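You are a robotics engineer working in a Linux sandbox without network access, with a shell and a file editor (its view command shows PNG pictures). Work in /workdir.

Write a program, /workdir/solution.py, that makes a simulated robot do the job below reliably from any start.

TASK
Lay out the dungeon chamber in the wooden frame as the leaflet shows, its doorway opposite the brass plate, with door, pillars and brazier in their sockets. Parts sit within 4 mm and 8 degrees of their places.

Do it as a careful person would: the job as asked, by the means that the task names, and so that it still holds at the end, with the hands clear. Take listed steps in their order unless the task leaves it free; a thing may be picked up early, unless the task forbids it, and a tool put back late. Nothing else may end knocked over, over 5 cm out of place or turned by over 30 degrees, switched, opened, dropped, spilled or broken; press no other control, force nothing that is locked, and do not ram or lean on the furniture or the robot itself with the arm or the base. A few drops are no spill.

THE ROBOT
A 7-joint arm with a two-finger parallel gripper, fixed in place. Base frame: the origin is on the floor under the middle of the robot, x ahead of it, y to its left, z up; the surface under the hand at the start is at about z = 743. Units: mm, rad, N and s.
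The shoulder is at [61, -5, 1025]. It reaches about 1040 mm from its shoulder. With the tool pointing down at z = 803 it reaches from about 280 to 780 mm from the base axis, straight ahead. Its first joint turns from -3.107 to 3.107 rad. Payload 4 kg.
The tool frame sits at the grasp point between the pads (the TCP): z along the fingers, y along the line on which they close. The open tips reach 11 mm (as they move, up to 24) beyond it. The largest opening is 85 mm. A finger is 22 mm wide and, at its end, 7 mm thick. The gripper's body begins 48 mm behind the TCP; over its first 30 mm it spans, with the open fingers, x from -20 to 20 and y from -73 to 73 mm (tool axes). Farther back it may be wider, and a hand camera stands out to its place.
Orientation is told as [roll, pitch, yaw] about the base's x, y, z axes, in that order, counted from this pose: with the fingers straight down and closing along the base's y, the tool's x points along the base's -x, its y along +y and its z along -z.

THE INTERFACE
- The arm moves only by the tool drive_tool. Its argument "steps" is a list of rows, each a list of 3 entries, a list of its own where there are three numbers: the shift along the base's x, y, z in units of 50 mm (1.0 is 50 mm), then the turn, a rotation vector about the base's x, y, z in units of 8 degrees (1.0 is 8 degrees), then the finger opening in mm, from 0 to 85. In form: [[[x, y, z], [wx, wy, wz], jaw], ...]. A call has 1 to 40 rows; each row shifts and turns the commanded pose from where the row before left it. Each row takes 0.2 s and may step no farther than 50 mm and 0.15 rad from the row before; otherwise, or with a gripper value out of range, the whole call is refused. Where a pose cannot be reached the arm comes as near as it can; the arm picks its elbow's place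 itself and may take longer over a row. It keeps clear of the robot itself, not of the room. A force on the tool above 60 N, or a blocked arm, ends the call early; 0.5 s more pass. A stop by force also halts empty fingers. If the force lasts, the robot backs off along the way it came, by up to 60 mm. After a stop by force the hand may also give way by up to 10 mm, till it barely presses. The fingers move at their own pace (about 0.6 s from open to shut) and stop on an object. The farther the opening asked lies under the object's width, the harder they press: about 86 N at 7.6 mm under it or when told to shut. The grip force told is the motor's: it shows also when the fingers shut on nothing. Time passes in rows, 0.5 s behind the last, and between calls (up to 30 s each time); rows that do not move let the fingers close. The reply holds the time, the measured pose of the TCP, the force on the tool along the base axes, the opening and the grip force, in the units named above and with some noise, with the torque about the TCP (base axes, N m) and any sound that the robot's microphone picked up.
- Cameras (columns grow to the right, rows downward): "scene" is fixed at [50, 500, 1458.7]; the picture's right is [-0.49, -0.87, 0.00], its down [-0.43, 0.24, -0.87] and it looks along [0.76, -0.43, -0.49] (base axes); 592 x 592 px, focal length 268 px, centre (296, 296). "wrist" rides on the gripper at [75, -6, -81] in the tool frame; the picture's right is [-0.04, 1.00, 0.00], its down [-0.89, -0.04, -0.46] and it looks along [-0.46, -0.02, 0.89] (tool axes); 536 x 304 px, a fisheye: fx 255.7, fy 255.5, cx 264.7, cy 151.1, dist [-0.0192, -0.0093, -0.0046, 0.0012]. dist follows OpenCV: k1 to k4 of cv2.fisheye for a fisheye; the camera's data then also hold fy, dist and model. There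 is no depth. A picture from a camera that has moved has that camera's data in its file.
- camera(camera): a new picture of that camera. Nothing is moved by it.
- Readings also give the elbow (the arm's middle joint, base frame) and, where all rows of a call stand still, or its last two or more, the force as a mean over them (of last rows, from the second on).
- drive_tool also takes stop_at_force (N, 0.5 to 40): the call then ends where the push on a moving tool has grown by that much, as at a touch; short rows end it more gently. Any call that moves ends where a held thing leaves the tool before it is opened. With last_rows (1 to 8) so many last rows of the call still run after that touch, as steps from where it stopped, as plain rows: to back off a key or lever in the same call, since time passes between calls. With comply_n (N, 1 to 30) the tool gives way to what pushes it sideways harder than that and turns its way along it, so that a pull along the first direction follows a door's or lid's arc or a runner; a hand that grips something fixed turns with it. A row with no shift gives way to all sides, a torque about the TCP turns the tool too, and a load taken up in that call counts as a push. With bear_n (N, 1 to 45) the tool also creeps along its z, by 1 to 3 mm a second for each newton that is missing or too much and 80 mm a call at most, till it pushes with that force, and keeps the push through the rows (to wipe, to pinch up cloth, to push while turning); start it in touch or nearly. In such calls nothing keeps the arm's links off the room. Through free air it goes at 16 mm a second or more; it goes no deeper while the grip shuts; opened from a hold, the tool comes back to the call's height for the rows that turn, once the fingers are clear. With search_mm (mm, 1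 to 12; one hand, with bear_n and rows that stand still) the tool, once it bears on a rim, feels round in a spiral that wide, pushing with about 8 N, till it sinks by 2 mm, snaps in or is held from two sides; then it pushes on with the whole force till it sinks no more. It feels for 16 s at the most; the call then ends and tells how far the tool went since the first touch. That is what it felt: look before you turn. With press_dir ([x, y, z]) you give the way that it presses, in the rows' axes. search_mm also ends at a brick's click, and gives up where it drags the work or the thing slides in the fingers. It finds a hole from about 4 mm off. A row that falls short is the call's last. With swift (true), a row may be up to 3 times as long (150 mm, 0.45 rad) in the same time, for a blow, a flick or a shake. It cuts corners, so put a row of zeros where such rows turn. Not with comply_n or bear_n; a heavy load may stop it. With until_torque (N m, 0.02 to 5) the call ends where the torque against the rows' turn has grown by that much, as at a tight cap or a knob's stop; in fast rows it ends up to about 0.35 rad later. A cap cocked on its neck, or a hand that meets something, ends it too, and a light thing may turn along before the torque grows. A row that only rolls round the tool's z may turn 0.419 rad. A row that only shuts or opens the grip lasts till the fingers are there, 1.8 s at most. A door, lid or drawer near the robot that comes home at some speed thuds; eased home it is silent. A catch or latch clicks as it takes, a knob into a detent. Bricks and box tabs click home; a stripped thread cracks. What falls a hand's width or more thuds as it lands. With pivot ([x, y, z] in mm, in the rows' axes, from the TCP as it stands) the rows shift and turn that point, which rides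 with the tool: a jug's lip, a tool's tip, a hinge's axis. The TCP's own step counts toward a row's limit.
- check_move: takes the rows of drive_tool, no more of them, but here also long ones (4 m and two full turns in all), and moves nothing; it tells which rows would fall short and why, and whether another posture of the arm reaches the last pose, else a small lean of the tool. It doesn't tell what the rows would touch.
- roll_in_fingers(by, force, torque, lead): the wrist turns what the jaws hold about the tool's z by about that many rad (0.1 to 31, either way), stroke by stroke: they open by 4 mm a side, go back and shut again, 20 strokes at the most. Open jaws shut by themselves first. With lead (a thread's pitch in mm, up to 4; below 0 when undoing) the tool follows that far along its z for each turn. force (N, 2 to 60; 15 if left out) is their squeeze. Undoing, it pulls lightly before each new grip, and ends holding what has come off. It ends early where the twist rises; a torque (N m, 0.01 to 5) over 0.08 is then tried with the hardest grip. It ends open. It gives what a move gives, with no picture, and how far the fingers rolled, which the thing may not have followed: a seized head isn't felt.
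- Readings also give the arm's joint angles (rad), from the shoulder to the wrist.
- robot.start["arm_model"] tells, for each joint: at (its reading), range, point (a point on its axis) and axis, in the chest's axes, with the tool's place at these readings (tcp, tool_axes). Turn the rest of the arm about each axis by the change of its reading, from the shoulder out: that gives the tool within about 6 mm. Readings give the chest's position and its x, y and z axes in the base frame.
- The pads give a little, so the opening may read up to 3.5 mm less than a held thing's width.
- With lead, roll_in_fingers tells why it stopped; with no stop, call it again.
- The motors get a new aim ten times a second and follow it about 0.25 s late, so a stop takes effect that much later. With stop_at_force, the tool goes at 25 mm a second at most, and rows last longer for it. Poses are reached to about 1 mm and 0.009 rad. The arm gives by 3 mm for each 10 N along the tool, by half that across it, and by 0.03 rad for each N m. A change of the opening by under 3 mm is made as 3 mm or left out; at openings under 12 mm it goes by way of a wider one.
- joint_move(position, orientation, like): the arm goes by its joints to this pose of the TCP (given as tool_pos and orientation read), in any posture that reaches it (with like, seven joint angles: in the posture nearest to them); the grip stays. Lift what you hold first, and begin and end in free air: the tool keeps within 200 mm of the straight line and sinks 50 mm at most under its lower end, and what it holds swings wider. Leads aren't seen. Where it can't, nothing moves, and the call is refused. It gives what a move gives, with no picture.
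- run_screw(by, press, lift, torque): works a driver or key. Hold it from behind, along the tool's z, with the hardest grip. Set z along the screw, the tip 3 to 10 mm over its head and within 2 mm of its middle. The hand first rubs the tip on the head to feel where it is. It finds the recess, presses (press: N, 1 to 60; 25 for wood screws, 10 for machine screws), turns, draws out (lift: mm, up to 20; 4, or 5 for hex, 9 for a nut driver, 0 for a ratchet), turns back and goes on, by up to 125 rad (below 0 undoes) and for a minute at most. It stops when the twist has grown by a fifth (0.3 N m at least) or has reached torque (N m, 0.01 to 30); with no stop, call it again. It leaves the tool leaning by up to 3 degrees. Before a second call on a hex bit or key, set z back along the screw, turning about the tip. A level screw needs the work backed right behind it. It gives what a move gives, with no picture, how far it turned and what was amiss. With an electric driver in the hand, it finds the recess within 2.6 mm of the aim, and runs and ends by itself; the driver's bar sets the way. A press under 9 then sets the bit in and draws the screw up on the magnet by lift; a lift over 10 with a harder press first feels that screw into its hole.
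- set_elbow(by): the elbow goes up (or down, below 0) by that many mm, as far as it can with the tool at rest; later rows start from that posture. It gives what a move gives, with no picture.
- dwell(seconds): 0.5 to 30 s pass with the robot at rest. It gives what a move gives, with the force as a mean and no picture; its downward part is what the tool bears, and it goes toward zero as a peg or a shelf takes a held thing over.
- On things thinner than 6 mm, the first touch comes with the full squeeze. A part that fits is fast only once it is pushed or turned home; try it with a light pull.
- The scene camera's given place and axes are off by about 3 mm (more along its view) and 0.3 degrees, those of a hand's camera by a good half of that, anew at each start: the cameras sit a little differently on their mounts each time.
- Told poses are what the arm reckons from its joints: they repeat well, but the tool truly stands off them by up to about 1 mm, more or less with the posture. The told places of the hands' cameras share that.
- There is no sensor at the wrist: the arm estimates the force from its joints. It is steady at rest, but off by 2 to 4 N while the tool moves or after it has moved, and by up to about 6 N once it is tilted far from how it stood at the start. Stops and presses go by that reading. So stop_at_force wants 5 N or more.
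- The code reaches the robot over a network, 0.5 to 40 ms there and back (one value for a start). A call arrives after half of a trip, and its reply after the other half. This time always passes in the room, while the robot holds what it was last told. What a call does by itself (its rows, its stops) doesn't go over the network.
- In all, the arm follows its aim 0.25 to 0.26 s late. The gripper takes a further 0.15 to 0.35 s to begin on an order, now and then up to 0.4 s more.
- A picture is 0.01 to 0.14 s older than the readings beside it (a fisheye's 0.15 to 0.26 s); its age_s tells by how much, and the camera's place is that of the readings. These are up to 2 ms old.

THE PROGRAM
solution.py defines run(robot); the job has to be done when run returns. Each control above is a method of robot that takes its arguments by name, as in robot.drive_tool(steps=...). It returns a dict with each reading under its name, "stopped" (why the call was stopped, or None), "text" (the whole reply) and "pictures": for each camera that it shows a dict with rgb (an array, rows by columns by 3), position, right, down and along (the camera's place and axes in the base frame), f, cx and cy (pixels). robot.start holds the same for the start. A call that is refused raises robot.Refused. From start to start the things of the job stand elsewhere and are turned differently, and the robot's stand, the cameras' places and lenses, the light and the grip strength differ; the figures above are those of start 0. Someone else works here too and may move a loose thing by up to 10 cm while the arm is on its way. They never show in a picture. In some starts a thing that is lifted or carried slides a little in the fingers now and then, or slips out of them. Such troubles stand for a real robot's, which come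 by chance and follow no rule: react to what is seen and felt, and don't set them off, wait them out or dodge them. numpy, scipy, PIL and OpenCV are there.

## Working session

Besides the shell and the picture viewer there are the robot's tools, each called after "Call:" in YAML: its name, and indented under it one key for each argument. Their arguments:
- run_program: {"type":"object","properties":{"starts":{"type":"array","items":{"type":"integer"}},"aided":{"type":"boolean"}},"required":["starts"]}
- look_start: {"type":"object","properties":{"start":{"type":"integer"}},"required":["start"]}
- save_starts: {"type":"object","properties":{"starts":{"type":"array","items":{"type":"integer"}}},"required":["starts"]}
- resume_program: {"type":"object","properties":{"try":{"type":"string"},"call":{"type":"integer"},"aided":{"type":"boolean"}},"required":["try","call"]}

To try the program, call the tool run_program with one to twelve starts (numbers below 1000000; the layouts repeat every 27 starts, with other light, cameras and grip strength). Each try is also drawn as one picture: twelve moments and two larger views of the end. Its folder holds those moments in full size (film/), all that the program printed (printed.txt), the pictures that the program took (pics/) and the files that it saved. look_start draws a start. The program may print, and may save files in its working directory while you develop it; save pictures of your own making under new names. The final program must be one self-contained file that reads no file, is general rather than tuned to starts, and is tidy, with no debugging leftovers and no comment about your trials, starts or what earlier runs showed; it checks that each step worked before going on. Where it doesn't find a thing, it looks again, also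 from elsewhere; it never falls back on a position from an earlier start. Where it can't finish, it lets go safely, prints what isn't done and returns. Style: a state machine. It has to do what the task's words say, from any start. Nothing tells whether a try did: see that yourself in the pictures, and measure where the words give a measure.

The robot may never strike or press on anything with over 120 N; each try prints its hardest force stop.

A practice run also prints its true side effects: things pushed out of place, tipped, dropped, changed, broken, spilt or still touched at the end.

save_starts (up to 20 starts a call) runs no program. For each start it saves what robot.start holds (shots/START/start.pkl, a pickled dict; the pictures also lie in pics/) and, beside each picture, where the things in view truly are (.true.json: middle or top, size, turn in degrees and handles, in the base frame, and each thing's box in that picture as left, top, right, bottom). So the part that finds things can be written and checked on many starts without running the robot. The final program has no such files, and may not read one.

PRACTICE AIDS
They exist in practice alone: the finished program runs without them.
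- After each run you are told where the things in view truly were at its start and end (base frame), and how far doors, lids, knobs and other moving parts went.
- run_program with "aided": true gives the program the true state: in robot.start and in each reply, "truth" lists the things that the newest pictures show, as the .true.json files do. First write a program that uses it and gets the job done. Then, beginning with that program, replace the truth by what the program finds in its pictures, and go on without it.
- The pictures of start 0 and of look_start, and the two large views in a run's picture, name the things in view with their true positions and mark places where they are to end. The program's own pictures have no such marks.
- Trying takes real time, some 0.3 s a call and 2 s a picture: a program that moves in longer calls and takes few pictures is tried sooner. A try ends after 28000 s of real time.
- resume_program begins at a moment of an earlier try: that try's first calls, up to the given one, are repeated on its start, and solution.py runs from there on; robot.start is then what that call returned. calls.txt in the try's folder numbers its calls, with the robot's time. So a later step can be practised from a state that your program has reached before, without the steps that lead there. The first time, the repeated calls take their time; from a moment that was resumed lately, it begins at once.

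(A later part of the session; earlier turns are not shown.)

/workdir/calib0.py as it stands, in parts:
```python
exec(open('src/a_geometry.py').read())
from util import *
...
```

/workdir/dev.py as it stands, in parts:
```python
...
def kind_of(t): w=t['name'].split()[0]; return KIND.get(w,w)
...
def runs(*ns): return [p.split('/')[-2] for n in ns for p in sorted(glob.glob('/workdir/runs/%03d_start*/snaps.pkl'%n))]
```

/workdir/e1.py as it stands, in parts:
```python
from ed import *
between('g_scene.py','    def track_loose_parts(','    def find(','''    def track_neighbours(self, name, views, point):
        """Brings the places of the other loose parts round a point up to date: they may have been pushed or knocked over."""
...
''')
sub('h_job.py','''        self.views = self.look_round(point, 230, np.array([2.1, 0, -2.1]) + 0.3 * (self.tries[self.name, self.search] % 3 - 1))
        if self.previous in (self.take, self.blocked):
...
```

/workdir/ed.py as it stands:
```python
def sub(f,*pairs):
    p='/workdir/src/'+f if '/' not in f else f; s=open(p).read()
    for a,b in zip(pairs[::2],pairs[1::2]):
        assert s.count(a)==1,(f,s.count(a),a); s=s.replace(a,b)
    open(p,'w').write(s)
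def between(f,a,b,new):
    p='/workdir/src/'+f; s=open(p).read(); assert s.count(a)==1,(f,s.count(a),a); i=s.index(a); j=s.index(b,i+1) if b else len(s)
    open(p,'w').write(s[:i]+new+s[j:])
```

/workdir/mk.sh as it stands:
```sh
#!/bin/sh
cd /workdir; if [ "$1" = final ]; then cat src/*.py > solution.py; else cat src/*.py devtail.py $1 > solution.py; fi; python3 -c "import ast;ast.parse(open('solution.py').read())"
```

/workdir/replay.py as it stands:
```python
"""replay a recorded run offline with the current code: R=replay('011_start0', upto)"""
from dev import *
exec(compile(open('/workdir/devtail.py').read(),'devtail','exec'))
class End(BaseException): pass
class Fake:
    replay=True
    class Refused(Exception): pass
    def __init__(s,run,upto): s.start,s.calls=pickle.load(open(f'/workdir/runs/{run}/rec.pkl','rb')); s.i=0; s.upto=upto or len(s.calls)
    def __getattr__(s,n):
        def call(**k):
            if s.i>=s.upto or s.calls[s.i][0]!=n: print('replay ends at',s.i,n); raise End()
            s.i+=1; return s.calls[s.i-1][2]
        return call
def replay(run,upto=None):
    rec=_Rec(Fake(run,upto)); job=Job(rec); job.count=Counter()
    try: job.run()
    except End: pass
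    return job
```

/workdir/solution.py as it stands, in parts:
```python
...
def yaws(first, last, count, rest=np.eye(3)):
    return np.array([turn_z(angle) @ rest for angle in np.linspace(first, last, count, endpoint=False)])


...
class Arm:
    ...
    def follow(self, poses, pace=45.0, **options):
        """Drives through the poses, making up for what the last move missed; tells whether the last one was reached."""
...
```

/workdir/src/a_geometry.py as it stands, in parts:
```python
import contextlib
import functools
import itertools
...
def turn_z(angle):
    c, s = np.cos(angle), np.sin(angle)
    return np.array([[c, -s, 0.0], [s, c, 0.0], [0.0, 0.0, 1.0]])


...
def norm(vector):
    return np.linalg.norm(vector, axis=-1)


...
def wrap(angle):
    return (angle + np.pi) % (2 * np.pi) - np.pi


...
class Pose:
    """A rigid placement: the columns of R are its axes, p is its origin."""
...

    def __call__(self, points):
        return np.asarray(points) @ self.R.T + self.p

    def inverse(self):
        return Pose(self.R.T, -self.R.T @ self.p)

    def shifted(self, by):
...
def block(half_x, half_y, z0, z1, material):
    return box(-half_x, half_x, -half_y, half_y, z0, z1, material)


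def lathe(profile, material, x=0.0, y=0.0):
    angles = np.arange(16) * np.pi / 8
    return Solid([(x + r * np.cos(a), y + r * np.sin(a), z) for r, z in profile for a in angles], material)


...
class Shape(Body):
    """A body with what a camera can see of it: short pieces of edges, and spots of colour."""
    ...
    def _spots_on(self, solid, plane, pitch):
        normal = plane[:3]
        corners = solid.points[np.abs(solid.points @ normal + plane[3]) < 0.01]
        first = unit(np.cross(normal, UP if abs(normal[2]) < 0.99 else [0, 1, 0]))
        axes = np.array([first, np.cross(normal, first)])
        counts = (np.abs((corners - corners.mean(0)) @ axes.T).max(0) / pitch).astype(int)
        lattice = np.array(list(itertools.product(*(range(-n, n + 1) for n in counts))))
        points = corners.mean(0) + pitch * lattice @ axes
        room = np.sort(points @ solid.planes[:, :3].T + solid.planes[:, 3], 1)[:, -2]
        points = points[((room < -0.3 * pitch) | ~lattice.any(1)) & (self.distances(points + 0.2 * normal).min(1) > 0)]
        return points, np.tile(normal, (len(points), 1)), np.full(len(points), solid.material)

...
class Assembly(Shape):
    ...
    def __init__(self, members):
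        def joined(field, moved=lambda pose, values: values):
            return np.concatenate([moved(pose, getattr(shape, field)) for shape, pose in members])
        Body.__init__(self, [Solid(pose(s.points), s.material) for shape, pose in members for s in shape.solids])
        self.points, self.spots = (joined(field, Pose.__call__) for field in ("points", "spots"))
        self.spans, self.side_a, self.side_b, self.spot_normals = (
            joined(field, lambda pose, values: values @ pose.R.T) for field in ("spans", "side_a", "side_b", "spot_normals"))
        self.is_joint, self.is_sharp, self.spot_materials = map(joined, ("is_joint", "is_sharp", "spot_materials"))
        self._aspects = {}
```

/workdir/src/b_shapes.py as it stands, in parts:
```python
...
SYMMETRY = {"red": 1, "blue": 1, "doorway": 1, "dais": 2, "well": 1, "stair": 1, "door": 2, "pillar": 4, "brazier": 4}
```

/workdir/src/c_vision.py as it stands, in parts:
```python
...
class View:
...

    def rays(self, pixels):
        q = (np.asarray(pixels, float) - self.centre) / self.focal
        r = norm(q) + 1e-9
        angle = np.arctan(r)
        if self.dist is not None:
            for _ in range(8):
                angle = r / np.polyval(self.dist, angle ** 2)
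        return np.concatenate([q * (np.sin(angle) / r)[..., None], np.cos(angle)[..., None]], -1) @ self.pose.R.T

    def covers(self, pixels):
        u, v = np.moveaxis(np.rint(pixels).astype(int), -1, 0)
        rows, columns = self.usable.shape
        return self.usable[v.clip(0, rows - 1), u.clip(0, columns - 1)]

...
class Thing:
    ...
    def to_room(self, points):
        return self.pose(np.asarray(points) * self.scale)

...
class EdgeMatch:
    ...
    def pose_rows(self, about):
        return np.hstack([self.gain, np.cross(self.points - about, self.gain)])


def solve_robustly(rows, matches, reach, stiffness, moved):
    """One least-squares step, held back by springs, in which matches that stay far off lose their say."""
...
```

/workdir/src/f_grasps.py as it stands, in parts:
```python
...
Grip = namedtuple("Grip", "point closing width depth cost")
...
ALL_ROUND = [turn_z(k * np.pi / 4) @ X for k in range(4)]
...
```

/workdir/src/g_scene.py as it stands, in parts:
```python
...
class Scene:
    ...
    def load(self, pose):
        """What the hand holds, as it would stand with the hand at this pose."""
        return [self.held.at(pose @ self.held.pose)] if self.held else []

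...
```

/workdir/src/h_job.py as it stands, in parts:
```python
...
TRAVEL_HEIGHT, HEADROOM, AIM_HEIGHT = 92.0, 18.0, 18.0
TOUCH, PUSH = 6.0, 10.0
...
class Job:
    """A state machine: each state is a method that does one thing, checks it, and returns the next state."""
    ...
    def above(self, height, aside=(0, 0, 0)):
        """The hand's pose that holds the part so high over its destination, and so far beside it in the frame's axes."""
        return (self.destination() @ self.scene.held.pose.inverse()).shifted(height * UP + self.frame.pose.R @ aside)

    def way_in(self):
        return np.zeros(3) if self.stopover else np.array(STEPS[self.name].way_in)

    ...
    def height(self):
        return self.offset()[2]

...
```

```bash
cd /workdir; ls runs/030_start146; cat > endchk.py <<'EOF'
from dev import *
np.set_printoptions(precision=1,suppress=True,linewidth=200)
NOM={'red':[(-75,25)],'blue':[(75,25)],'doorway':[(0,50)],'dais':[(0,0)],'well':[(-50,-50)],'stair':[(50,-50)],'door':[(0,64)],'pillar':[(-62.5,12.5),(62.5,12.5)],'brazier':[(0,0)]}
A={k:[] for k in NOM}
for r in runs(*map(int,sys.argv[1:])):
    if 'laid out' not in open(f'runs/{r}/printed.txt').read(): continue
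    st,C=pickle.load(open(f'runs/{r}/rec.pkl','rb')); T=[c for c in C if c[0]=='camera'][-1][2]['truth']
    F=[t for t in T if kind_of(t)=='frame'][0]; s=F['size'][0]/232.8; R=turn_z(np.radians(F['yaw']))
    for t in T:
        k=kind_of(t)
        if k in NOM:
            p=(np.array(t['centre'])-F['centre'])@R; d=min((p[:2]-s*np.array(n) for n in NOM[k]),key=norm); n=SYMMETRY[k]
            A[k].append([*d,norm(d),(t['foot_top_z'][0]-F['foot_top_z'][0])/s,np.degrees(wrap(np.radians(t['yaw']-F['yaw'])*n)/n),t['tilt']])
for k,a in A.items(): a=np.array(a); print(k.ljust(8),len(a),'mean',a.mean(0),'min',a.min(0),'max',a.max(0))
EOF
python3 endchk.py 27 28 30
```

```text
calls.txt
film
film.png
pics
printed.txt
rec.pkl
snaps.pkl
solution.py
trace.txt
red      31 mean [-0.5  0.6  1.  11.9  0.   0. ] min [-1.5 -0.5  0.5 11.1  0.   0. ] max [ 0.4  1.6  1.9 12.5  0.   0. ]
blue     31 mean [ 0.5  0.5  0.9 11.9 -0.1  0. ] min [-0.1 -0.5  0.4 11.1 -1.   0. ] max [ 1.5  1.4  1.6 12.5  0.   0. ]
doorway  31 mean [-0.   0.5  0.9 11.9  0.   0. ] min [-1.1 -0.2  0.2 11.1 -1.   0. ] max [ 1.3  1.5  1.9 12.5  1.   0. ]
dais     31 mean [-0.1  1.   1.4 11.9 -0.1  0. ] min [-1.8 -0.9  0.  11.1 -1.   0. ] max [ 1.5  2.   2.2 12.5  0.   0. ]
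well     31 mean [-0.7  0.1  1.  11.9 -0.1  0. ] min [-1.4 -1.1  0.1 11.1 -1.   0. ] max [ 0.6  1.5  1.7 12.5  0.   0. ]
stair    31 mean [-0.7  0.3  1.2 11.9 -0.2  0. ] min [-2.2 -0.9  0.1 11.1 -1.   0. ] max [ 0.8  1.8  2.2 12.5  1.   0. ]
door     31 mean [ 0.   0.9  1.4 16.  -0.1  0. ] min [-1.7 -0.2  0.4 15.  -1.   0. ] max [ 1.8  1.6  2.1 16.3  1.   0. ]
pillar   62 mean [-0.1  1.   1.3 16.  -0.1  0. ] min [-1.4 -0.7  0.1 15.  -1.   0. ] max [ 1.5  2.3  2.5 16.3  1.   0. ]
brazier  31 mean [-0.2  1.2  1.5 32.9 -0.2  0. ] min [-2.  -0.4  0.  32.  -2.   0. ] max [ 1.5  2.   2.2 33.5  1.   0. ]
```

```bash
cd /workdir; ./mk.sh final && python3 - <<'EOF'
import ast,re,collections
s=open('/workdir/solution.py').read(); t=ast.parse(s)
words=collections.Counter(re.findall(r'[A-Za-z_]\w*',re.sub(r'""".*?"""|#[^\n]*','',s,flags=re.S)))
defs=set()
for n in ast.walk(t):
    if isinstance(n,(ast.FunctionDef,ast.ClassDef)): defs.add(n.name)
    if isinstance(n,ast.Name) and isinstance(n.ctx,ast.Store): defs.add(n.id)
    if isinstance(n,ast.Attribute) and isinstance(n.ctx,ast.Store): defs.add(n.attr)
    if isinstance(n,ast.arg): defs.add(n.arg)
print([d for d in defs if words[d]<2])
for f in ast.walk(t):
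    if isinstance(f,ast.FunctionDef):
        loads={n.id for n in ast.walk(f) if isinstance(n,ast.Name) and isinstance(n.ctx,ast.Load)}
        st={n.id for n in ast.walk(f) if isinstance(n,ast.Name) and isinstance(n.ctx,ast.Store)}|{a.arg for a in f.args.args}
        u=st-loads-{'_','self'}
        if u: print(f.name,u)
L=s.split('\n'); print(len(L),len(s))
for i,l in enumerate(L):
    if len(l)>120: print(i+1,len(l),l.strip())
EOF
```

```text
['__matmul__', 'rays']
1741 84268
226 125 joined(field, lambda pose, values: values @ pose.R.T) for field in ("spans", "side_a", "side_b", "spot_normals"))
302 124 return Shape([block(9, 9, 1, 11, "sand"), lathe([(7.25, 11), (7.25, 47.8)], "sand"), block(8.9, 8.9, 47.8, 56, "sand")])
348 126 LEAFLET_STAND = Shape([Solid([(x, y, z) for x in (-230, 230) for y, z in ((-93, 0), (93, 264), (93, 0))], "paper")], piece=20)
533 123 valley = np.minimum(level[:, 10:], level[:, :-10]) * 0.5 + (level[:, 10:] + level[:, :-10]) * 0.25 - level[:, 5:-5]
538 121 merit = peak * np.minimum(relative[:, 1:-1], 1.5 + 0.1 * relative[:, 1:-1]) * np.exp(-(steps[1:-1] / reach) ** 2)
578 122 step = solve_robustly(np.vstack([m.pose_rows(about.p) for m in matches]) @ axes, matches, reach, stiffness, moved)
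966 123 "door": [Grip((0, 0, 44), Y, 9.7, 20, 0), Grip((0, 0, 28), X, 44, 16, ROUGH), Grip((0, 0, 29), Z, 58.2, 8, ROUGH + 8)],
968 124 *[Grip((0, 0, 29), line, 14.7, 10, ROUGH + 4) for line in ALL_ROUND], Grip((0, 0, 28), Z, 56, 8, ROUGH + 8)],
970 121 *[Grip((0, 0, 6), line, 18, 8, ROUGH + 4) for line in (X, Y)], Grip((0, 0, 22.5), Z, 45, 8, ROUGH + 20)]}
1025 123 self.reaches, self.has_room = (functools.lru_cache(maxsize=None)(test) for test in (self._reaches, self._has_room))
1182 122 """Takes a picture, and sees in it how a held part sits in the fingers (but for the door, which shows edge-on)."""
1216 122 return [Pose(turn_z(host.pose.yaw) @ R, host.to_room(step.seat)) for R in yaws(0, 2 * np.pi, SYMMETRY[step.kind])]
1262 125 """Brings the places of the other loose parts round a point up to date: they may have been pushed or knocked over."""
1288 122 """The tiles' slabs are all alike, so one can pass for another: shares out their places as suits them all best."""
1438 121 """The hand's pose that holds the part so high over its destination, and so far beside it in the frame's axes."""
1644 123 self.arm.follow([self.above(height, self.way_in()) for height in (self.height(), AIM_HEIGHT)], stop_at_force=TOUCH)
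```

```bash
cd /workdir && grep -n "rays" src/*.py dev.py devtail.py | head; python3 - <<'EOF'
from ed import *
sub('a_geometry.py','import contextlib\n','''"""Lays out the dungeon chamber in its frame, step by step as the leaflet shows.

The frame and the parts are found by fitting models of them to the wrist camera's pictures; the table's height is felt.
Each part is looked at, taken, seen again in the fingers, lowered by touch into its place and checked there. What has been
moved or has slipped is searched for and taken anew. The state machine is the class Job, at the end. Units: mm, rad, N.
"""
import contextlib
''',
'''        self.spans, self.side_a, self.side_b, self.spot_normals = (
            joined(field, lambda pose, values: values @ pose.R.T) for field in ("spans", "side_a", "side_b", "spot_normals"))
''','''        self.spans, self.side_a, self.side_b, self.spot_normals = (
            joined(field, Pose.rotate) for field in ("spans", "side_a", "side_b", "spot_normals"))
''',
'''    def __call__(self, points):
        return np.asarray(points) @ self.R.T + self.p
''','''    def __call__(self, points):
        return self.rotate(points) + self.p

    def rotate(self, vectors):
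        return np.asarray(vectors) @ self.R.T
''',
'''        lattice = np.array(list(itertools.product(*(range(-n, n + 1) for n in counts))))
        points = corners.mean(0) + pitch * lattice @ axes
''','''        steps = np.array(list(itertools.product(*(range(-n, n + 1) for n in counts))))
        points = corners.mean(0) + pitch * steps @ axes
''')
sub('a_geometry.py','''Each part is looked at, taken, seen again in the fingers, lowered by touch into its place and checked there. What has been
moved or has slipped is searched for and taken anew. The state machine is the class Job, at the end. Units: mm, rad, N.
''','''Each part is looked at, taken, seen again in the fingers, lowered by touch into its place and checked there. What has
been moved or has slipped is searched for and taken anew. The state machine is the class Job. Units: mm, rad, N.
''')
sub('b_shapes.py','''    return Shape([block(9, 9, 1, 11, "sand"), lathe([(7.25, 11), (7.25, 47.8)], "sand"), block(8.9, 8.9, 47.8, 56, "sand")])''',
'''    return Shape([block(9, 9, 1, 11, "sand"), lathe([(7.25, 11), (7.25, 47.8)], "sand"),
                  block(8.9, 8.9, 47.8, 56, "sand")])''',
'''(93, 0))], "paper")], piece=20)''','''(93, 0))], "paper")],
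                      piece=20)''')
between('c_vision.py','    def rays(self','    def covers','')
sub('c_vision.py','''        valley = np.minimum(level[:, 10:], level[:, :-10]) * 0.5 + (level[:, 10:] + level[:, :-10]) * 0.25 - level[:, 5:-5]
        strength[is_joint] = valley[is_joint].clip(0)
        steps = steps[5:-5]
        relative = strength / np.sqrt(level[:, 5:-5].clip(0) + 20)
''','''        before, here, after = level[:, :-10], level[:, 5:-5], level[:, 10:]
        valley = np.minimum(before, after) * 0.5 + (before + after) * 0.25 - here
        strength[is_joint] = valley[is_joint].clip(0)
        steps = steps[5:-5]
        relative = strength / np.sqrt(here.clip(0) + 20)
''',
'''        merit = peak * np.minimum(relative[:, 1:-1], 1.5 + 0.1 * relative[:, 1:-1]) * np.exp(-(steps[1:-1] / reach) ** 2)
''','''        merit = peak * (np.minimum(relative, 1.5 + 0.1 * relative) * np.exp(-(steps / reach) ** 2))[:, 1:-1]
''',
'''        step = solve_robustly(np.vstack([m.pose_rows(about.p) for m in matches]) @ axes, matches, reach, stiffness, moved)
''','''        rows = np.vstack([m.pose_rows(about.p) for m in matches]) @ axes
        step = solve_robustly(rows, matches, reach, stiffness, moved)
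''')
sub('f_grasps.py','''ROUGH), Grip((0, 0, 29), Z, 58.2''','''ROUGH),
             Grip((0, 0, 29), Z, 58.2''',
''' for line in ALL_ROUND], Grip((0, 0, 28)''',''' for line in ALL_ROUND],
               Grip((0, 0, 28)''',
''' for line in (X, Y)], Grip((0, 0, 22.5)''',''' for line in (X, Y)],
                Grip((0, 0, 22.5)''',
'''(functools.lru_cache(maxsize=None)(test) for test in (self._reaches, self._has_room))''','''map(functools.lru_cache(maxsize=None), (self._reaches, self._has_room))''')
sub('g_scene.py','''"""Takes a picture, and sees in it how a held part sits in the fingers (but for the door, which shows edge-on)."""''',
'''"""Takes a picture, and sees in it how a held part sits in the fingers (not the door, which shows edge-on)."""''',
'''        return [Pose(turn_z(host.pose.yaw) @ R, host.to_room(step.seat)) for R in yaws(0, 2 * np.pi, SYMMETRY[step.kind])]
''','''        turns = yaws(0, 2 * np.pi, SYMMETRY[step.kind], turn_z(host.pose.yaw))
        return [Pose(R, host.to_room(step.seat)) for R in turns]
''',
'''"""Brings the places of the other loose parts round a point up to date: they may have been pushed or knocked over."""''',
'''"""Looks for the other loose parts round a point: they may have been pushed or knocked over."""''',
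'''"""The tiles' slabs are all alike, so one can pass for another: shares out their places as suits them all best."""''',
'''"""The slabs are all alike, so one tile can pass for another: shares out their places as suits them best."""''')
sub('h_job.py','''"""The hand's pose that holds the part so high over its destination, and so far beside it in the frame's axes."""''',
'''"""The hand's pose that holds the part so high over its destination, and so far aside in the frame's axes."""''',
'''        self.arm.follow([self.above(height, self.way_in()) for height in (self.height(), AIM_HEIGHT)], stop_at_force=TOUCH)
''','''        way_down = [self.above(height, self.way_in()) for height in (self.height(), AIM_HEIGHT)]
        self.arm.follow(way_down, stop_at_force=TOUCH)
''')
EOF
./mk.sh final; awk 'length>120' solution.py; ./mk.sh; rm -rf bak/src_030; cp -r src bak/src_030
```

```text
src/c_vision.py:59:    def rays(self, pixels):
```

Call:
run_program:
  starts: [162,163,164,165,166,167,168,169,170,171,172,173]
  aided: true

```text
start 162: the program crashed; ended at 0 s after 0 calls; force stops 0; side effects: none; picture: runs/031_start162/film.png
truly, at the start (base frame, mm): terrain frame middle [615.0, 48.0, 752.0], turned -89.0 degrees; red banner tile middle [476.0, 278.0, 764.0], turned -157.0 degrees; blue banner tile middle [551.0, -228.0, 764.0], turned -98.0 degrees; doorway tile middle [701.0, -165.0, 764.0], turned -77.0 degrees; dais tile middle [606.0, 390.0, 755.0], turned -28.0 degrees; well tile middle [588.0, -133.0, 764.0], turned -33.0 degrees; stair tile middle [747.0, 290.0, 764.0], turned -8.0 degrees; arched door middle [671.0, -271.0, 770.0], turned 22.0 degrees; stone pillar middle [699.0, -327.0, 769.0], turned -82.0 degrees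; stone pillar middle [686.0, 346.0, 769.0], turned -110.0 degrees; brazier middle [665.0, 289.0, 764.0], turned -83.0 degrees
truly, at the end (base frame, mm): terrain frame middle [615.0, 48.0, 752.0], turned -89.0 degrees; red banner tile middle [476.0, 278.0, 764.0], turned -157.0 degrees; blue banner tile middle [551.0, -228.0, 764.0], turned -98.0 degrees; doorway tile middle [701.0, -165.0, 764.0], turned -77.0 degrees; dais tile middle [606.0, 390.0, 755.0], turned -28.0 degrees; well tile middle [588.0, -133.0, 764.0], turned -33.0 degrees; stair tile middle [747.0, 290.0, 764.0], turned -8.0 degrees; arched door middle [671.0, -271.0, 770.0], turned 22.0 degrees; stone pillar middle [699.0, -327.0, 769.0], turned -82.0 degrees; stone pillar middle [686.0, 346.0, 769.0], turned -110.0 degrees; brazier middle [665.0, 289.0, 764.0], turned -83.0 degrees
Traceback (most recent call last):
  File "solution.py", line 356, in <module>
    HAND_BACK = Shape([box(-20, 20, -35, 35, -80, -48, "iron"), lathe([(42, -78), (48, -160), (48, -330)], "iron"),
  File "solution.py", line 176, in __init__
    spots = [self._spots_on(solid, plane, 0.8 * piece) for solid in solids for plane in solid.planes]
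             ~~~~~~~~~~~~~~^^^^^^^^^^^^^^^^^^^^^^^^^^^
  File "solution.py", line 189, in _spots_on
    points = points[((room < -0.3 * pitch) | ~lattice.any(1)) & (self.distances(points + 0.2 * normal).min(1) > 0)]
                                              ^^^^^^^
NameError: name 'lattice' is not defined

start 163: the program crashed; ended at 0 s after 0 calls; force stops 0; side effects: none; picture: runs/031_start163/film.png
truly, at the start (base frame, mm): terrain frame middle [611.0, 159.0, 745.0], turned -80.0 degrees; red banner tile middle [741.0, 382.0, 759.0], turned -47.0 degrees; blue banner tile middle [446.0, 290.0, 759.0], turned 1.0 degrees; doorway tile middle [536.0, -43.0, 759.0], turned -7.0 degrees; dais tile middle [501.0, 487.0, 749.0], turned -19.0 degrees; well tile middle [525.0, -125.0, 759.0], turned -178.0 degrees; stair tile middle [684.0, -34.0, 759.0], turned -95.0 degrees; arched door middle [620.0, 437.0, 766.0], turned -95.0 degrees; stone pillar middle [656.0, -175.0, 765.0], turned -79.0 degrees; stone pillar middle [613.0, -133.0, 765.0], turned -95.0 degrees; brazier middle [704.0, 536.0, 759.0], turned -87.0 degrees
truly, at the end (base frame, mm): terrain frame middle [611.0, 159.0, 745.0], turned -80.0 degrees; red banner tile middle [741.0, 382.0, 759.0], turned -47.0 degrees; blue banner tile middle [446.0, 290.0, 759.0], turned 1.0 degrees; doorway tile middle [536.0, -43.0, 759.0], turned -7.0 degrees; dais tile middle [501.0, 487.0, 749.0], turned -19.0 degrees; well tile middle [525.0, -125.0, 759.0], turned -178.0 degrees; stair tile middle [684.0, -34.0, 759.0], turned -95.0 degrees; arched door middle [620.0, 437.0, 766.0], turned -95.0 degrees; stone pillar middle [656.0, -175.0, 765.0], turned -79.0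 degrees; stone pillar middle [613.0, -133.0, 765.0], turned -95.0 degrees; brazier middle [704.0, 536.0, 759.0], turned -87.0 degrees
Traceback (most recent call last):
  File "solution.py", line 356, in <module>
    HAND_BACK = Shape([box(-20, 20, -35, 35, -80, -48, "iron"), lathe([(42, -78), (48, -160), (48, -330)], "iron"),
  File "solution.py", line 176, in __init__
    spots = [self._spots_on(solid, plane, 0.8 * piece) for solid in solids for plane in solid.planes]
             ~~~~~~~~~~~~~~^^^^^^^^^^^^^^^^^^^^^^^^^^^
  File "solution.py", line 189, in _spots_on
    points = points[((room < -0.3 * pitch) | ~lattice.any(1)) & (self.distances(points + 0.2 * normal).min(1) > 0)]
                                              ^^^^^^^
NameError: name 'lattice' is not defined

start 164: the program crashed; ended at 0 s after 0 calls; force stops 0; side effects: none; picture: runs/031_start164/film.png
truly, at the start (base frame, mm): terrain frame middle [636.0, -21.0, 747.0], turned -114.0 degrees; red banner tile middle [771.0, 139.0, 759.0], turned -81.0 degrees; blue banner tile middle [426.0, -259.0, 759.0], turned -139.0 degrees; doorway tile middle [530.0, 69.0, 759.0], turned 63.0 degrees; dais tile middle [658.0, 300.0, 750.0], turned 0.0 degrees; well tile middle [681.0, -271.0, 759.0], turned 59.0 degrees; stair tile middle [583.0, -266.0, 759.0], turned -35.0 degrees; arched door middle [764.0, 250.0, 765.0], turned -108.0 degrees; stone pillar middle [564.0, -341.0, 764.0], turned -84.0 degrees; stone pillar middle [606.0, 160.0, 764.0], turned -96.0 degrees; brazier middle [522.0, -327.0, 759.0], turned -124.0 degrees
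truly, at the end (base frame, mm): terrain frame middle [636.0, -21.0, 747.0], turned -114.0 degrees; red banner tile middle [771.0, 139.0, 759.0], turned -81.0 degrees; blue banner tile middle [426.0, -259.0, 759.0], turned -139.0 degrees; doorway tile middle [530.0, 69.0, 759.0], turned 63.0 degrees; dais tile middle [658.0, 300.0, 750.0], turned 0.0 degrees; well tile middle [681.0, -271.0, 759.0], turned 59.0 degrees; stair tile middle [583.0, -266.0, 759.0], turned -35.0 degrees; arched door middle [764.0, 250.0, 765.0], turned -108.0 degrees; stone pillar middle [564.0, -341.0, 764.0], turned -84.0 degrees; stone pillar middle [606.0, 160.0, 764.0], turned -96.0 degrees; brazier middle [522.0, -327.0, 759.0], turned -124.0 degrees
Traceback (most recent call last):
  File "solution.py", line 356, in <module>
    HAND_BACK = Shape([box(-20, 20, -35, 35, -80, -48, "iron"), lathe([(42, -78), (48, -160), (48, -330)], "iron"),
  File "solution.py", line 176, in __init__
    spots = [self._spots_on(solid, plane, 0.8 * piece) for solid in solids for plane in solid.planes]
             ~~~~~~~~~~~~~~^^^^^^^^^^^^^^^^^^^^^^^^^^^
  File "solution.py", line 189, in _spots_on
    points = points[((room < -0.3 * pitch) | ~lattice.any(1)) & (self.distances(points + 0.2 * normal).min(1) > 0)]
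                                              ^^^^^^^
NameError: name 'lattice' is not defined

start 165: the program crashed; ended at 0 s after 0 calls; force stops 0; side effects: none; picture: runs/031_start165/film.png
truly, at the start (base frame, mm): terrain frame middle [625.0, 39.0, 751.0], turned -105.0 degrees; red banner tile middle [507.0, 208.0, 764.0], turned -174.0 degrees; blue banner tile middle [586.0, -222.0, 764.0], turned -84.0 degrees; doorway tile middle [715.0, -273.0, 764.0], turned -84.0 degrees; dais tile middle [614.0, 295.0, 754.0], turned 2.0 degrees; well tile middle [557.0, -323.0, 764.0], turned 19.0 degrees; stair tile middle [794.0, 201.0, 764.0], turned 17.0 degrees; arched door middle [824.0, 277.0, 770.0], turned -127.0 degrees; stone pillar middle [660.0, -334.0, 769.0], turned -90.0 degrees; stone pillar middle [629.0, -391.0, 769.0], turned -91.0 degrees; brazier middle [673.0, 192.0, 764.0], turned -119.0 degrees
truly, at the end (base frame, mm): terrain frame middle [625.0, 39.0, 751.0], turned -105.0 degrees; red banner tile middle [507.0, 208.0, 764.0], turned -174.0 degrees; blue banner tile middle [586.0, -222.0, 764.0], turned -84.0 degrees; doorway tile middle [715.0, -273.0, 764.0], turned -84.0 degrees; dais tile middle [614.0, 295.0, 754.0], turned 2.0 degrees; well tile middle [557.0, -323.0, 764.0], turned 19.0 degrees; stair tile middle [794.0, 201.0, 764.0], turned 17.0 degrees; arched door middle [824.0, 277.0, 770.0], turned -127.0 degrees; stone pillar middle [660.0, -334.0, 769.0], turned -90.0 degrees; stone pillar middle [629.0, -391.0, 769.0], turned -91.0 degrees; brazier middle [673.0, 192.0, 764.0], turned -119.0 degrees
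Traceback (most recent call last):
  File "solution.py", line 356, in <module>
    HAND_BACK = Shape([box(-20, 20, -35, 35, -80, -48, "iron"), lathe([(42, -78), (48, -160), (48, -330)], "iron"),
  File "solution.py", line 176, in __init__
    spots = [self._spots_on(solid, plane, 0.8 * piece) for solid in solids for plane in solid.planes]
             ~~~~~~~~~~~~~~^^^^^^^^^^^^^^^^^^^^^^^^^^^
  File "solution.py", line 189, in _spots_on
    points = points[((room < -0.3 * pitch) | ~lattice.any(1)) & (self.distances(points + 0.2 * normal).min(1) > 0)]
                                              ^^^^^^^
NameError: name 'lattice' is not defined

start 166: the program crashed; ended at 0 s after 0 calls; force stops 0; side effects: none; picture: runs/031_start166/film.png
truly, at the start (base frame, mm): terrain frame middle [638.0, -52.0, 750.0], turned -85.0 degrees; red banner tile middle [809.0, 176.0, 763.0], turned -112.0 degrees; blue banner tile middle [680.0, -262.0, 763.0], turned -1.0 degrees; doorway tile middle [420.0, -259.0, 763.0], turned 172.0 degrees; dais tile middle [626.0, 292.0, 754.0], turned 1.0 degrees; well tile middle [572.0, -252.0, 763.0], turned 28.0 degrees; stair tile middle [459.0, 203.0, 763.0], turned -93.0 degrees; arched door middle [573.0, -330.0, 770.0], turned -173.0 degrees; stone pillar middle [715.0, 290.0, 769.0], turned -99.0 degrees; stone pillar middle [660.0, -351.0, 769.0], turned -132.0 degrees; brazier middle [661.0, 134.0, 763.0], turned -138.0 degrees
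truly, at the end (base frame, mm): terrain frame middle [638.0, -52.0, 750.0], turned -85.0 degrees; red banner tile middle [809.0, 176.0, 763.0], turned -112.0 degrees; blue banner tile middle [680.0, -262.0, 763.0], turned -1.0 degrees; doorway tile middle [420.0, -259.0, 763.0], turned 172.0 degrees; dais tile middle [626.0, 292.0, 754.0], turned 1.0 degrees; well tile middle [572.0, -252.0, 763.0], turned 28.0 degrees; stair tile middle [459.0, 203.0, 763.0], turned -93.0 degrees; arched door middle [573.0, -330.0, 770.0], turned -173.0 degrees; stone pillar middle [715.0, 290.0, 769.0], turned -99.0 degrees; stone pillar middle [660.0, -351.0, 769.0], turned -132.0 degrees; brazier middle [661.0, 134.0, 763.0], turned -138.0 degrees
Traceback (most recent call last):
  File "solution.py", line 356, in <module>
    HAND_BACK = Shape([box(-20, 20, -35, 35, -80, -48, "iron"), lathe([(42, -78), (48, -160), (48, -330)], "iron"),
  File "solution.py", line 176, in __init__
    spots = [self._spots_on(solid, plane, 0.8 * piece) for solid in solids for plane in solid.planes]
             ~~~~~~~~~~~~~~^^^^^^^^^^^^^^^^^^^^^^^^^^^
  File "solution.py", line 189, in _spots_on
    points = points[((room < -0.3 * pitch) | ~lattice.any(1)) & (self.distances(points + 0.2 * normal).min(1) > 0)]
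                                              ^^^^^^^
NameError: name 'lattice' is not defined

start 167: the program crashed; ended at 0 s after 0 calls; force stops 0; side effects: none; picture: runs/031_start167/film.png
truly, at the start (base frame, mm): terrain frame middle [640.0, 82.0, 742.0], turned -75.0 degrees; red banner tile middle [790.0, 251.0, 756.0], turned -84.0 degrees; blue banner tile middle [469.0, -192.0, 756.0], turned -91.0 degrees; doorway tile middle [701.0, -147.0, 756.0], turned -120.0 degrees; dais tile middle [546.0, 498.0, 746.0], turned -32.0 degrees; well tile middle [472.0, 251.0, 756.0], turned 110.0 degrees; stair tile middle [568.0, -103.0, 756.0], turned 149.0 degrees; arched door middle [698.0, 429.0, 763.0], turned -100.0 degrees; stone pillar middle [740.0, -243.0, 762.0], turned -68.0 degrees; stone pillar middle [650.0, 324.0, 762.0], turned -74.0 degrees; brazier middle [667.0, -251.0, 756.0], turned -114.0 degrees
truly, at the end (base frame, mm): terrain frame middle [640.0, 82.0, 742.0], turned -75.0 degrees; red banner tile middle [790.0, 251.0, 756.0], turned -84.0 degrees; blue banner tile middle [469.0, -192.0, 756.0], turned -91.0 degrees; doorway tile middle [701.0, -147.0, 756.0], turned -120.0 degrees; dais tile middle [546.0, 498.0, 746.0], turned -32.0 degrees; well tile middle [472.0, 251.0, 756.0], turned 110.0 degrees; stair tile middle [568.0, -103.0, 756.0], turned 149.0 degrees; arched door middle [698.0, 429.0, 763.0], turned -100.0 degrees; stone pillar middle [740.0, -243.0, 762.0], turned -68.0 degrees; stone pillar middle [650.0, 324.0, 762.0], turned -74.0 degrees; brazier middle [667.0, -251.0, 756.0], turned -114.0 degrees
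Traceback (most recent call last):
  File "solution.py", line 356, in <module>
    HAND_BACK = Shape([box(-20, 20, -35, 35, -80, -48, "iron"), lathe([(42, -78), (48, -160), (48, -330)], "iron"),
  File "solution.py", line 176, in __init__
    spots = [self._spots_on(solid, plane, 0.8 * piece) for solid in solids for plane in solid.planes]
             ~~~~~~~~~~~~~~^^^^^^^^^^^^^^^^^^^^^^^^^^^
  File "solution.py", line 189, in _spots_on
    points = points[((room < -0.3 * pitch) | ~lattice.any(1)) & (self.distances(points + 0.2 * normal).min(1) > 0)]
                                              ^^^^^^^
NameError: name 'lattice' is not defined

start 168: the program crashed; ended at 0 s after 0 calls; force stops 0; side effects: none; picture: runs/031_start168/film.png
truly, at the start (base frame, mm): terrain frame middle [630.0, 102.0, 751.0], turned -66.0 degrees; red banner tile middle [751.0, -162.0, 765.0], turned 7.0 degrees; blue banner tile middle [746.0, 314.0, 765.0], turned 106.0 degrees; doorway tile middle [440.0, -144.0, 765.0], turned -7.0 degrees; dais tile middle [618.0, 433.0, 755.0], turned 6.0 degrees; well tile middle [611.0, -108.0, 765.0], turned 11.0 degrees; stair tile middle [547.0, 310.0, 765.0], turned -78.0 degrees; arched door middle [770.0, 419.0, 772.0], turned -63.0 degrees; stone pillar middle [572.0, -307.0, 771.0], turned -83.0 degrees; stone pillar middle [628.0, 321.0, 771.0], turned -84.0 degrees; brazier middle [676.0, -256.0, 765.0], turned -119.0 degrees
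truly, at the end (base frame, mm): terrain frame middle [630.0, 102.0, 751.0], turned -66.0 degrees; red banner tile middle [751.0, -162.0, 765.0], turned 7.0 degrees; blue banner tile middle [746.0, 314.0, 765.0], turned 106.0 degrees; doorway tile middle [440.0, -144.0, 765.0], turned -7.0 degrees; dais tile middle [618.0, 433.0, 755.0], turned 6.0 degrees; well tile middle [611.0, -108.0, 765.0], turned 11.0 degrees; stair tile middle [547.0, 310.0, 765.0], turned -78.0 degrees; arched door middle [770.0, 419.0, 772.0], turned -63.0 degrees; stone pillar middle [572.0, -307.0, 771.0], turned -83.0 degrees; stone pillar middle [628.0, 321.0, 771.0], turned -84.0 degrees; brazier middle [676.0, -256.0, 765.0], turned -119.0 degrees
Traceback (most recent call last):
  File "solution.py", line 356, in <module>
    HAND_BACK = Shape([box(-20, 20, -35, 35, -80, -48, "iron"), lathe([(42, -78), (48, -160), (48, -330)], "iron"),
  File "solution.py", line 176, in __init__
    spots = [self._spots_on(solid, plane, 0.8 * piece) for solid in solids for plane in solid.planes]
             ~~~~~~~~~~~~~~^^^^^^^^^^^^^^^^^^^^^^^^^^^
  File "solution.py", line 189, in _spots_on
    points = points[((room < -0.3 * pitch) | ~lattice.any(1)) & (self.distances(points + 0.2 * normal).min(1) > 0)]
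                                              ^^^^^^^
NameError: name 'lattice' is not defined

start 169: the program crashed; ended at 0 s after 0 calls; force stops 0; side effects: none; picture: runs/031_start169/film.png
truly, at the start (base frame, mm): terrain frame middle [676.0, 133.0, 753.0], turned -84.0 degrees; red banner tile middle [521.0, -197.0, 767.0], turned 104.0 degrees; blue banner tile middle [746.0, 337.0, 767.0], turned 130.0 degrees; doorway tile middle [765.0, -119.0, 767.0], turned -85.0 degrees; dais tile middle [521.0, 450.0, 756.0], turned -38.0 degrees; well tile middle [553.0, -67.0, 767.0], turned 12.0 degrees; stair tile middle [454.0, 295.0, 767.0], turned -76.0 degrees; arched door middle [650.0, -264.0, 773.0], turned 108.0 degrees; stone pillar middle [557.0, 352.0, 772.0], turned -112.0 degrees; stone pillar middle [738.0, 454.0, 772.0], turned -53.0 degrees; brazier middle [679.0, -79.0, 767.0], turned -69.0 degrees
truly, at the end (base frame, mm): terrain frame middle [676.0, 133.0, 753.0], turned -84.0 degrees; red banner tile middle [521.0, -197.0, 767.0], turned 104.0 degrees; blue banner tile middle [746.0, 337.0, 767.0], turned 130.0 degrees; doorway tile middle [765.0, -119.0, 767.0], turned -85.0 degrees; dais tile middle [521.0, 450.0, 756.0], turned -38.0 degrees; well tile middle [553.0, -67.0, 767.0], turned 12.0 degrees; stair tile middle [454.0, 295.0, 767.0], turned -76.0 degrees; arched door middle [650.0, -264.0, 773.0], turned 108.0 degrees; stone pillar middle [557.0, 352.0, 772.0], turned -112.0 degrees; stone pillar middle [738.0, 454.0, 772.0], turned -53.0 degrees; brazier middle [679.0, -79.0, 767.0], turned -69.0 degrees
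Traceback (most recent call last):
  File "solution.py", line 356, in <module>
    HAND_BACK = Shape([box(-20, 20, -35, 35, -80, -48, "iron"), lathe([(42, -78), (48, -160), (48, -330)], "iron"),
  File "solution.py", line 176, in __init__
    spots = [self._spots_on(solid, plane, 0.8 * piece) for solid in solids for plane in solid.planes]
             ~~~~~~~~~~~~~~^^^^^^^^^^^^^^^^^^^^^^^^^^^
  File "solution.py", line 189, in _spots_on
    points = points[((room < -0.3 * pitch) | ~lattice.any(1)) & (self.distances(points + 0.2 * normal).min(1) > 0)]
                                              ^^^^^^^
NameError: name 'lattice' is not defined

start 170: the program crashed; ended at 0 s after 0 calls; force stops 0; side effects: none; picture: runs/031_start170/film.png
truly, at the start (base frame, mm): terrain frame middle [625.0, 89.0, 750.0], turned -79.0 degrees; red banner tile middle [743.0, 336.0, 763.0], turned -40.0 degrees; blue banner tile middle [531.0, -238.0, 763.0], turned -43.0 degrees; doorway tile middle [730.0, -146.0, 763.0], turned -94.0 degrees; dais tile middle [463.0, 401.0, 753.0], turned -13.0 degrees; well tile middle [440.0, 230.0, 763.0], turned -64.0 degrees; stair tile middle [433.0, -1.0, 763.0], turned -30.0 degrees; arched door middle [627.0, -102.0, 770.0], turned -74.0 degrees; stone pillar middle [573.0, 490.0, 769.0], turned -44.0 degrees; stone pillar middle [654.0, -173.0, 769.0], turned -118.0 degrees; brazier middle [587.0, 333.0, 763.0], turned -95.0 degrees
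truly, at the end (base frame, mm): terrain frame middle [625.0, 89.0, 750.0], turned -79.0 degrees; red banner tile middle [743.0, 336.0, 763.0], turned -40.0 degrees; blue banner tile middle [531.0, -238.0, 763.0], turned -43.0 degrees; doorway tile middle [730.0, -146.0, 763.0], turned -94.0 degrees; dais tile middle [463.0, 401.0, 753.0], turned -13.0 degrees; well tile middle [440.0, 230.0, 763.0], turned -64.0 degrees; stair tile middle [433.0, -1.0, 763.0], turned -30.0 degrees; arched door middle [627.0, -102.0, 770.0], turned -74.0 degrees; stone pillar middle [573.0, 490.0, 769.0], turned -44.0 degrees; stone pillar middle [654.0, -173.0, 769.0], turned -118.0 degrees; brazier middle [587.0, 333.0, 763.0], turned -95.0 degrees
Traceback (most recent call last):
  File "solution.py", line 356, in <module>
    HAND_BACK = Shape([box(-20, 20, -35, 35, -80, -48, "iron"), lathe([(42, -78), (48, -160), (48, -330)], "iron"),
  File "solution.py", line 176, in __init__
    spots = [self._spots_on(solid, plane, 0.8 * piece) for solid in solids for plane in solid.planes]
             ~~~~~~~~~~~~~~^^^^^^^^^^^^^^^^^^^^^^^^^^^
  File "solution.py", line 189, in _spots_on
    points = points[((room < -0.3 * pitch) | ~lattice.any(1)) & (self.distances(points + 0.2 * normal).min(1) > 0)]
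                                              ^^^^^^^
NameError: name 'lattice' is not defined

start 171: the program crashed; ended at 0 s after 0 calls; force stops 0; side effects: none; picture: runs/031_start171/film.png
truly, at the start (base frame, mm): terrain frame middle [631.0, 13.0, 752.0], turned -47.0 degrees; red banner tile middle [582.0, 252.0, 765.0], turned 164.0 degrees; blue banner tile middle [462.0, -117.0, 765.0], turned 103.0 degrees; doorway tile middle [786.0, 265.0, 765.0], turned 32.0 degrees; dais tile middle [492.0, 339.0, 756.0], turned 26.0 degrees; well tile middle [713.0, -184.0, 765.0], turned -67.0 degrees; stair tile middle [529.0, -277.0, 765.0], turned 165.0 degrees; arched door middle [675.0, 203.0, 771.0], turned -163.0 degrees; stone pillar middle [640.0, 375.0, 770.0], turned -61.0 degrees; stone pillar middle [682.0, -363.0, 770.0], turned -108.0 degrees; brazier middle [582.0, -190.0, 765.0], turned -79.0 degrees
truly, at the end (base frame, mm): terrain frame middle [631.0, 13.0, 752.0], turned -47.0 degrees; red banner tile middle [582.0, 252.0, 765.0], turned 164.0 degrees; blue banner tile middle [462.0, -117.0, 765.0], turned 103.0 degrees; doorway tile middle [786.0, 265.0, 765.0], turned 32.0 degrees; dais tile middle [492.0, 339.0, 756.0], turned 26.0 degrees; well tile middle [713.0, -184.0, 765.0], turned -67.0 degrees; stair tile middle [529.0, -277.0, 765.0], turned 165.0 degrees; arched door middle [675.0, 203.0, 771.0], turned -163.0 degrees; stone pillar middle [640.0, 375.0, 770.0], turned -61.0 degrees; stone pillar middle [682.0, -363.0, 770.0], turned -108.0 degrees; brazier middle [582.0, -190.0, 765.0], turned -79.0 degrees
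Traceback (most recent call last):
  File "solution.py", line 356, in <module>
    HAND_BACK = Shape([box(-20, 20, -35, 35, -80, -48, "iron"), lathe([(42, -78), (48, -160), (48, -330)], "iron"),
  File "solution.py", line 176, in __init__
    spots = [self._spots_on(solid, plane, 0.8 * piece) for solid in solids for plane in solid.planes]
             ~~~~~~~~~~~~~~^^^^^^^^^^^^^^^^^^^^^^^^^^^
  File "solution.py", line 189, in _spots_on
    points = points[((room < -0.3 * pitch) | ~lattice.any(1)) & (self.distances(points + 0.2 * normal).min(1) > 0)]
                                              ^^^^^^^
NameError: name 'lattice' is not defined

start 172: the program crashed; ended at 0 s after 0 calls; force stops 0; side effects: none; picture: runs/031_start172/film.png
truly, at the start (base frame, mm): terrain frame middle [618.0, 85.0, 752.0], turned -88.0 degrees; red banner tile middle [735.0, 255.0, 766.0], turned -94.0 degrees; blue banner tile middle [578.0, 301.0, 766.0], turned 137.0 degrees; doorway tile middle [524.0, -203.0, 766.0], turned 16.0 degrees; dais tile middle [487.0, 431.0, 755.0], turned 10.0 degrees; well tile middle [579.0, -118.0, 766.0], turned -2.0 degrees; stair tile middle [713.0, -164.0, 766.0], turned -86.0 degrees; arched door middle [769.0, 368.0, 772.0], turned -58.0 degrees; stone pillar middle [641.0, -171.0, 771.0], turned -94.0 degrees; stone pillar middle [693.0, 316.0, 771.0], turned -47.0 degrees; brazier middle [669.0, -362.0, 766.0], turned -104.0 degrees
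truly, at the end (base frame, mm): terrain frame middle [618.0, 85.0, 752.0], turned -88.0 degrees; red banner tile middle [735.0, 255.0, 766.0], turned -94.0 degrees; blue banner tile middle [578.0, 301.0, 766.0], turned 137.0 degrees; doorway tile middle [524.0, -203.0, 766.0], turned 16.0 degrees; dais tile middle [487.0, 431.0, 755.0], turned 10.0 degrees; well tile middle [579.0, -118.0, 766.0], turned -2.0 degrees; stair tile middle [713.0, -164.0, 766.0], turned -86.0 degrees; arched door middle [769.0, 368.0, 772.0], turned -58.0 degrees; stone pillar middle [641.0, -171.0, 771.0], turned -94.0 degrees; stone pillar middle [693.0, 316.0, 771.0], turned -47.0 degrees; brazier middle [669.0, -362.0, 766.0], turned -104.0 degrees
Traceback (most recent call last):
  File "solution.py", line 356, in <module>
    HAND_BACK = Shape([box(-20, 20, -35, 35, -80, -48, "iron"), lathe([(42, -78), (48, -160), (48, -330)], "iron"),
  File "solution.py", line 176, in __init__
    spots = [self._spots_on(solid, plane, 0.8 * piece) for solid in solids for plane in solid.planes]
             ~~~~~~~~~~~~~~^^^^^^^^^^^^^^^^^^^^^^^^^^^
  File "solution.py", line 189, in _spots_on
    points = points[((room < -0.3 * pitch) | ~lattice.any(1)) & (self.distances(points + 0.2 * normal).min(1) > 0)]
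                                              ^^^^^^^
NameError: name 'lattice' is not defined

start 173: the program crashed; ended at 0 s after 0 calls; force stops 0; side effects: none; picture: runs/031_start173/film.png
truly, at the start (base frame, mm): terrain frame middle [632.0, 52.0, 750.0], turned -127.0 degrees; red banner tile middle [755.0, 220.0, 763.0], turned -100.0 degrees; blue banner tile middle [738.0, -227.0, 763.0], turned -172.0 degrees; doorway tile middle [549.0, -161.0, 763.0], turned -179.0 degrees; dais tile middle [598.0, 359.0, 753.0], turned -14.0 degrees; well tile middle [562.0, 244.0, 763.0], turned -117.0 degrees; stair tile middle [529.0, -239.0, 763.0], turned -170.0 degrees; arched door middle [603.0, -279.0, 769.0], turned -132.0 degrees; stone pillar middle [703.0, 338.0, 768.0], turned -107.0 degrees; stone pillar middle [598.0, -399.0, 768.0], turned -140.0 degrees; brazier middle [626.0, 227.0, 763.0], turned -110.0 degrees
truly, at the end (base frame, mm): terrain frame middle [632.0, 52.0, 750.0], turned -127.0 degrees; red banner tile middle [755.0, 220.0, 763.0], turned -100.0 degrees; blue banner tile middle [738.0, -227.0, 763.0], turned -172.0 degrees; doorway tile middle [549.0, -161.0, 763.0], turned -179.0 degrees; dais tile middle [598.0, 359.0, 753.0], turned -14.0 degrees; well tile middle [562.0, 244.0, 763.0], turned -117.0 degrees; stair tile middle [529.0, -239.0, 763.0], turned -170.0 degrees; arched door middle [603.0, -279.0, 769.0], turned -132.0 degrees; stone pillar middle [703.0, 338.0, 768.0], turned -107.0 degrees; stone pillar middle [598.0, -399.0, 768.0], turned -140.0 degrees; brazier middle [626.0, 227.0, 763.0], turned -110.0 degrees
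Traceback (most recent call last):
  File "solution.py", line 356, in <module>
    HAND_BACK = Shape([box(-20, 20, -35, 35, -80, -48, "iron"), lathe([(42, -78), (48, -160), (48, -330)], "iron"),
  File "solution.py", line 176, in __init__
    spots = [self._spots_on(solid, plane, 0.8 * piece) for solid in solids for plane in solid.planes]
             ~~~~~~~~~~~~~~^^^^^^^^^^^^^^^^^^^^^^^^^^^
  File "solution.py", line 189, in _spots_on
    points = points[((room < -0.3 * pitch) | ~lattice.any(1)) & (self.distances(points + 0.2 * normal).min(1) > 0)]
                                              ^^^^^^^
NameError: name 'lattice' is not defined
```

```bash
cd /workdir && sed -i 's/~lattice.any(1)/~steps.any(1)/' src/a_geometry.py && sed -i "s/python3 -c .*/python3 -B -c 'import solution' \&\& echo built/" mk.sh && ./mk.sh && rm -rf bak/src_030 && cp -r src bak/src_030 && python3 -c "
from replay import *
j=replay('030_start135')"
```

```text
built
The chamber is laid out.
```

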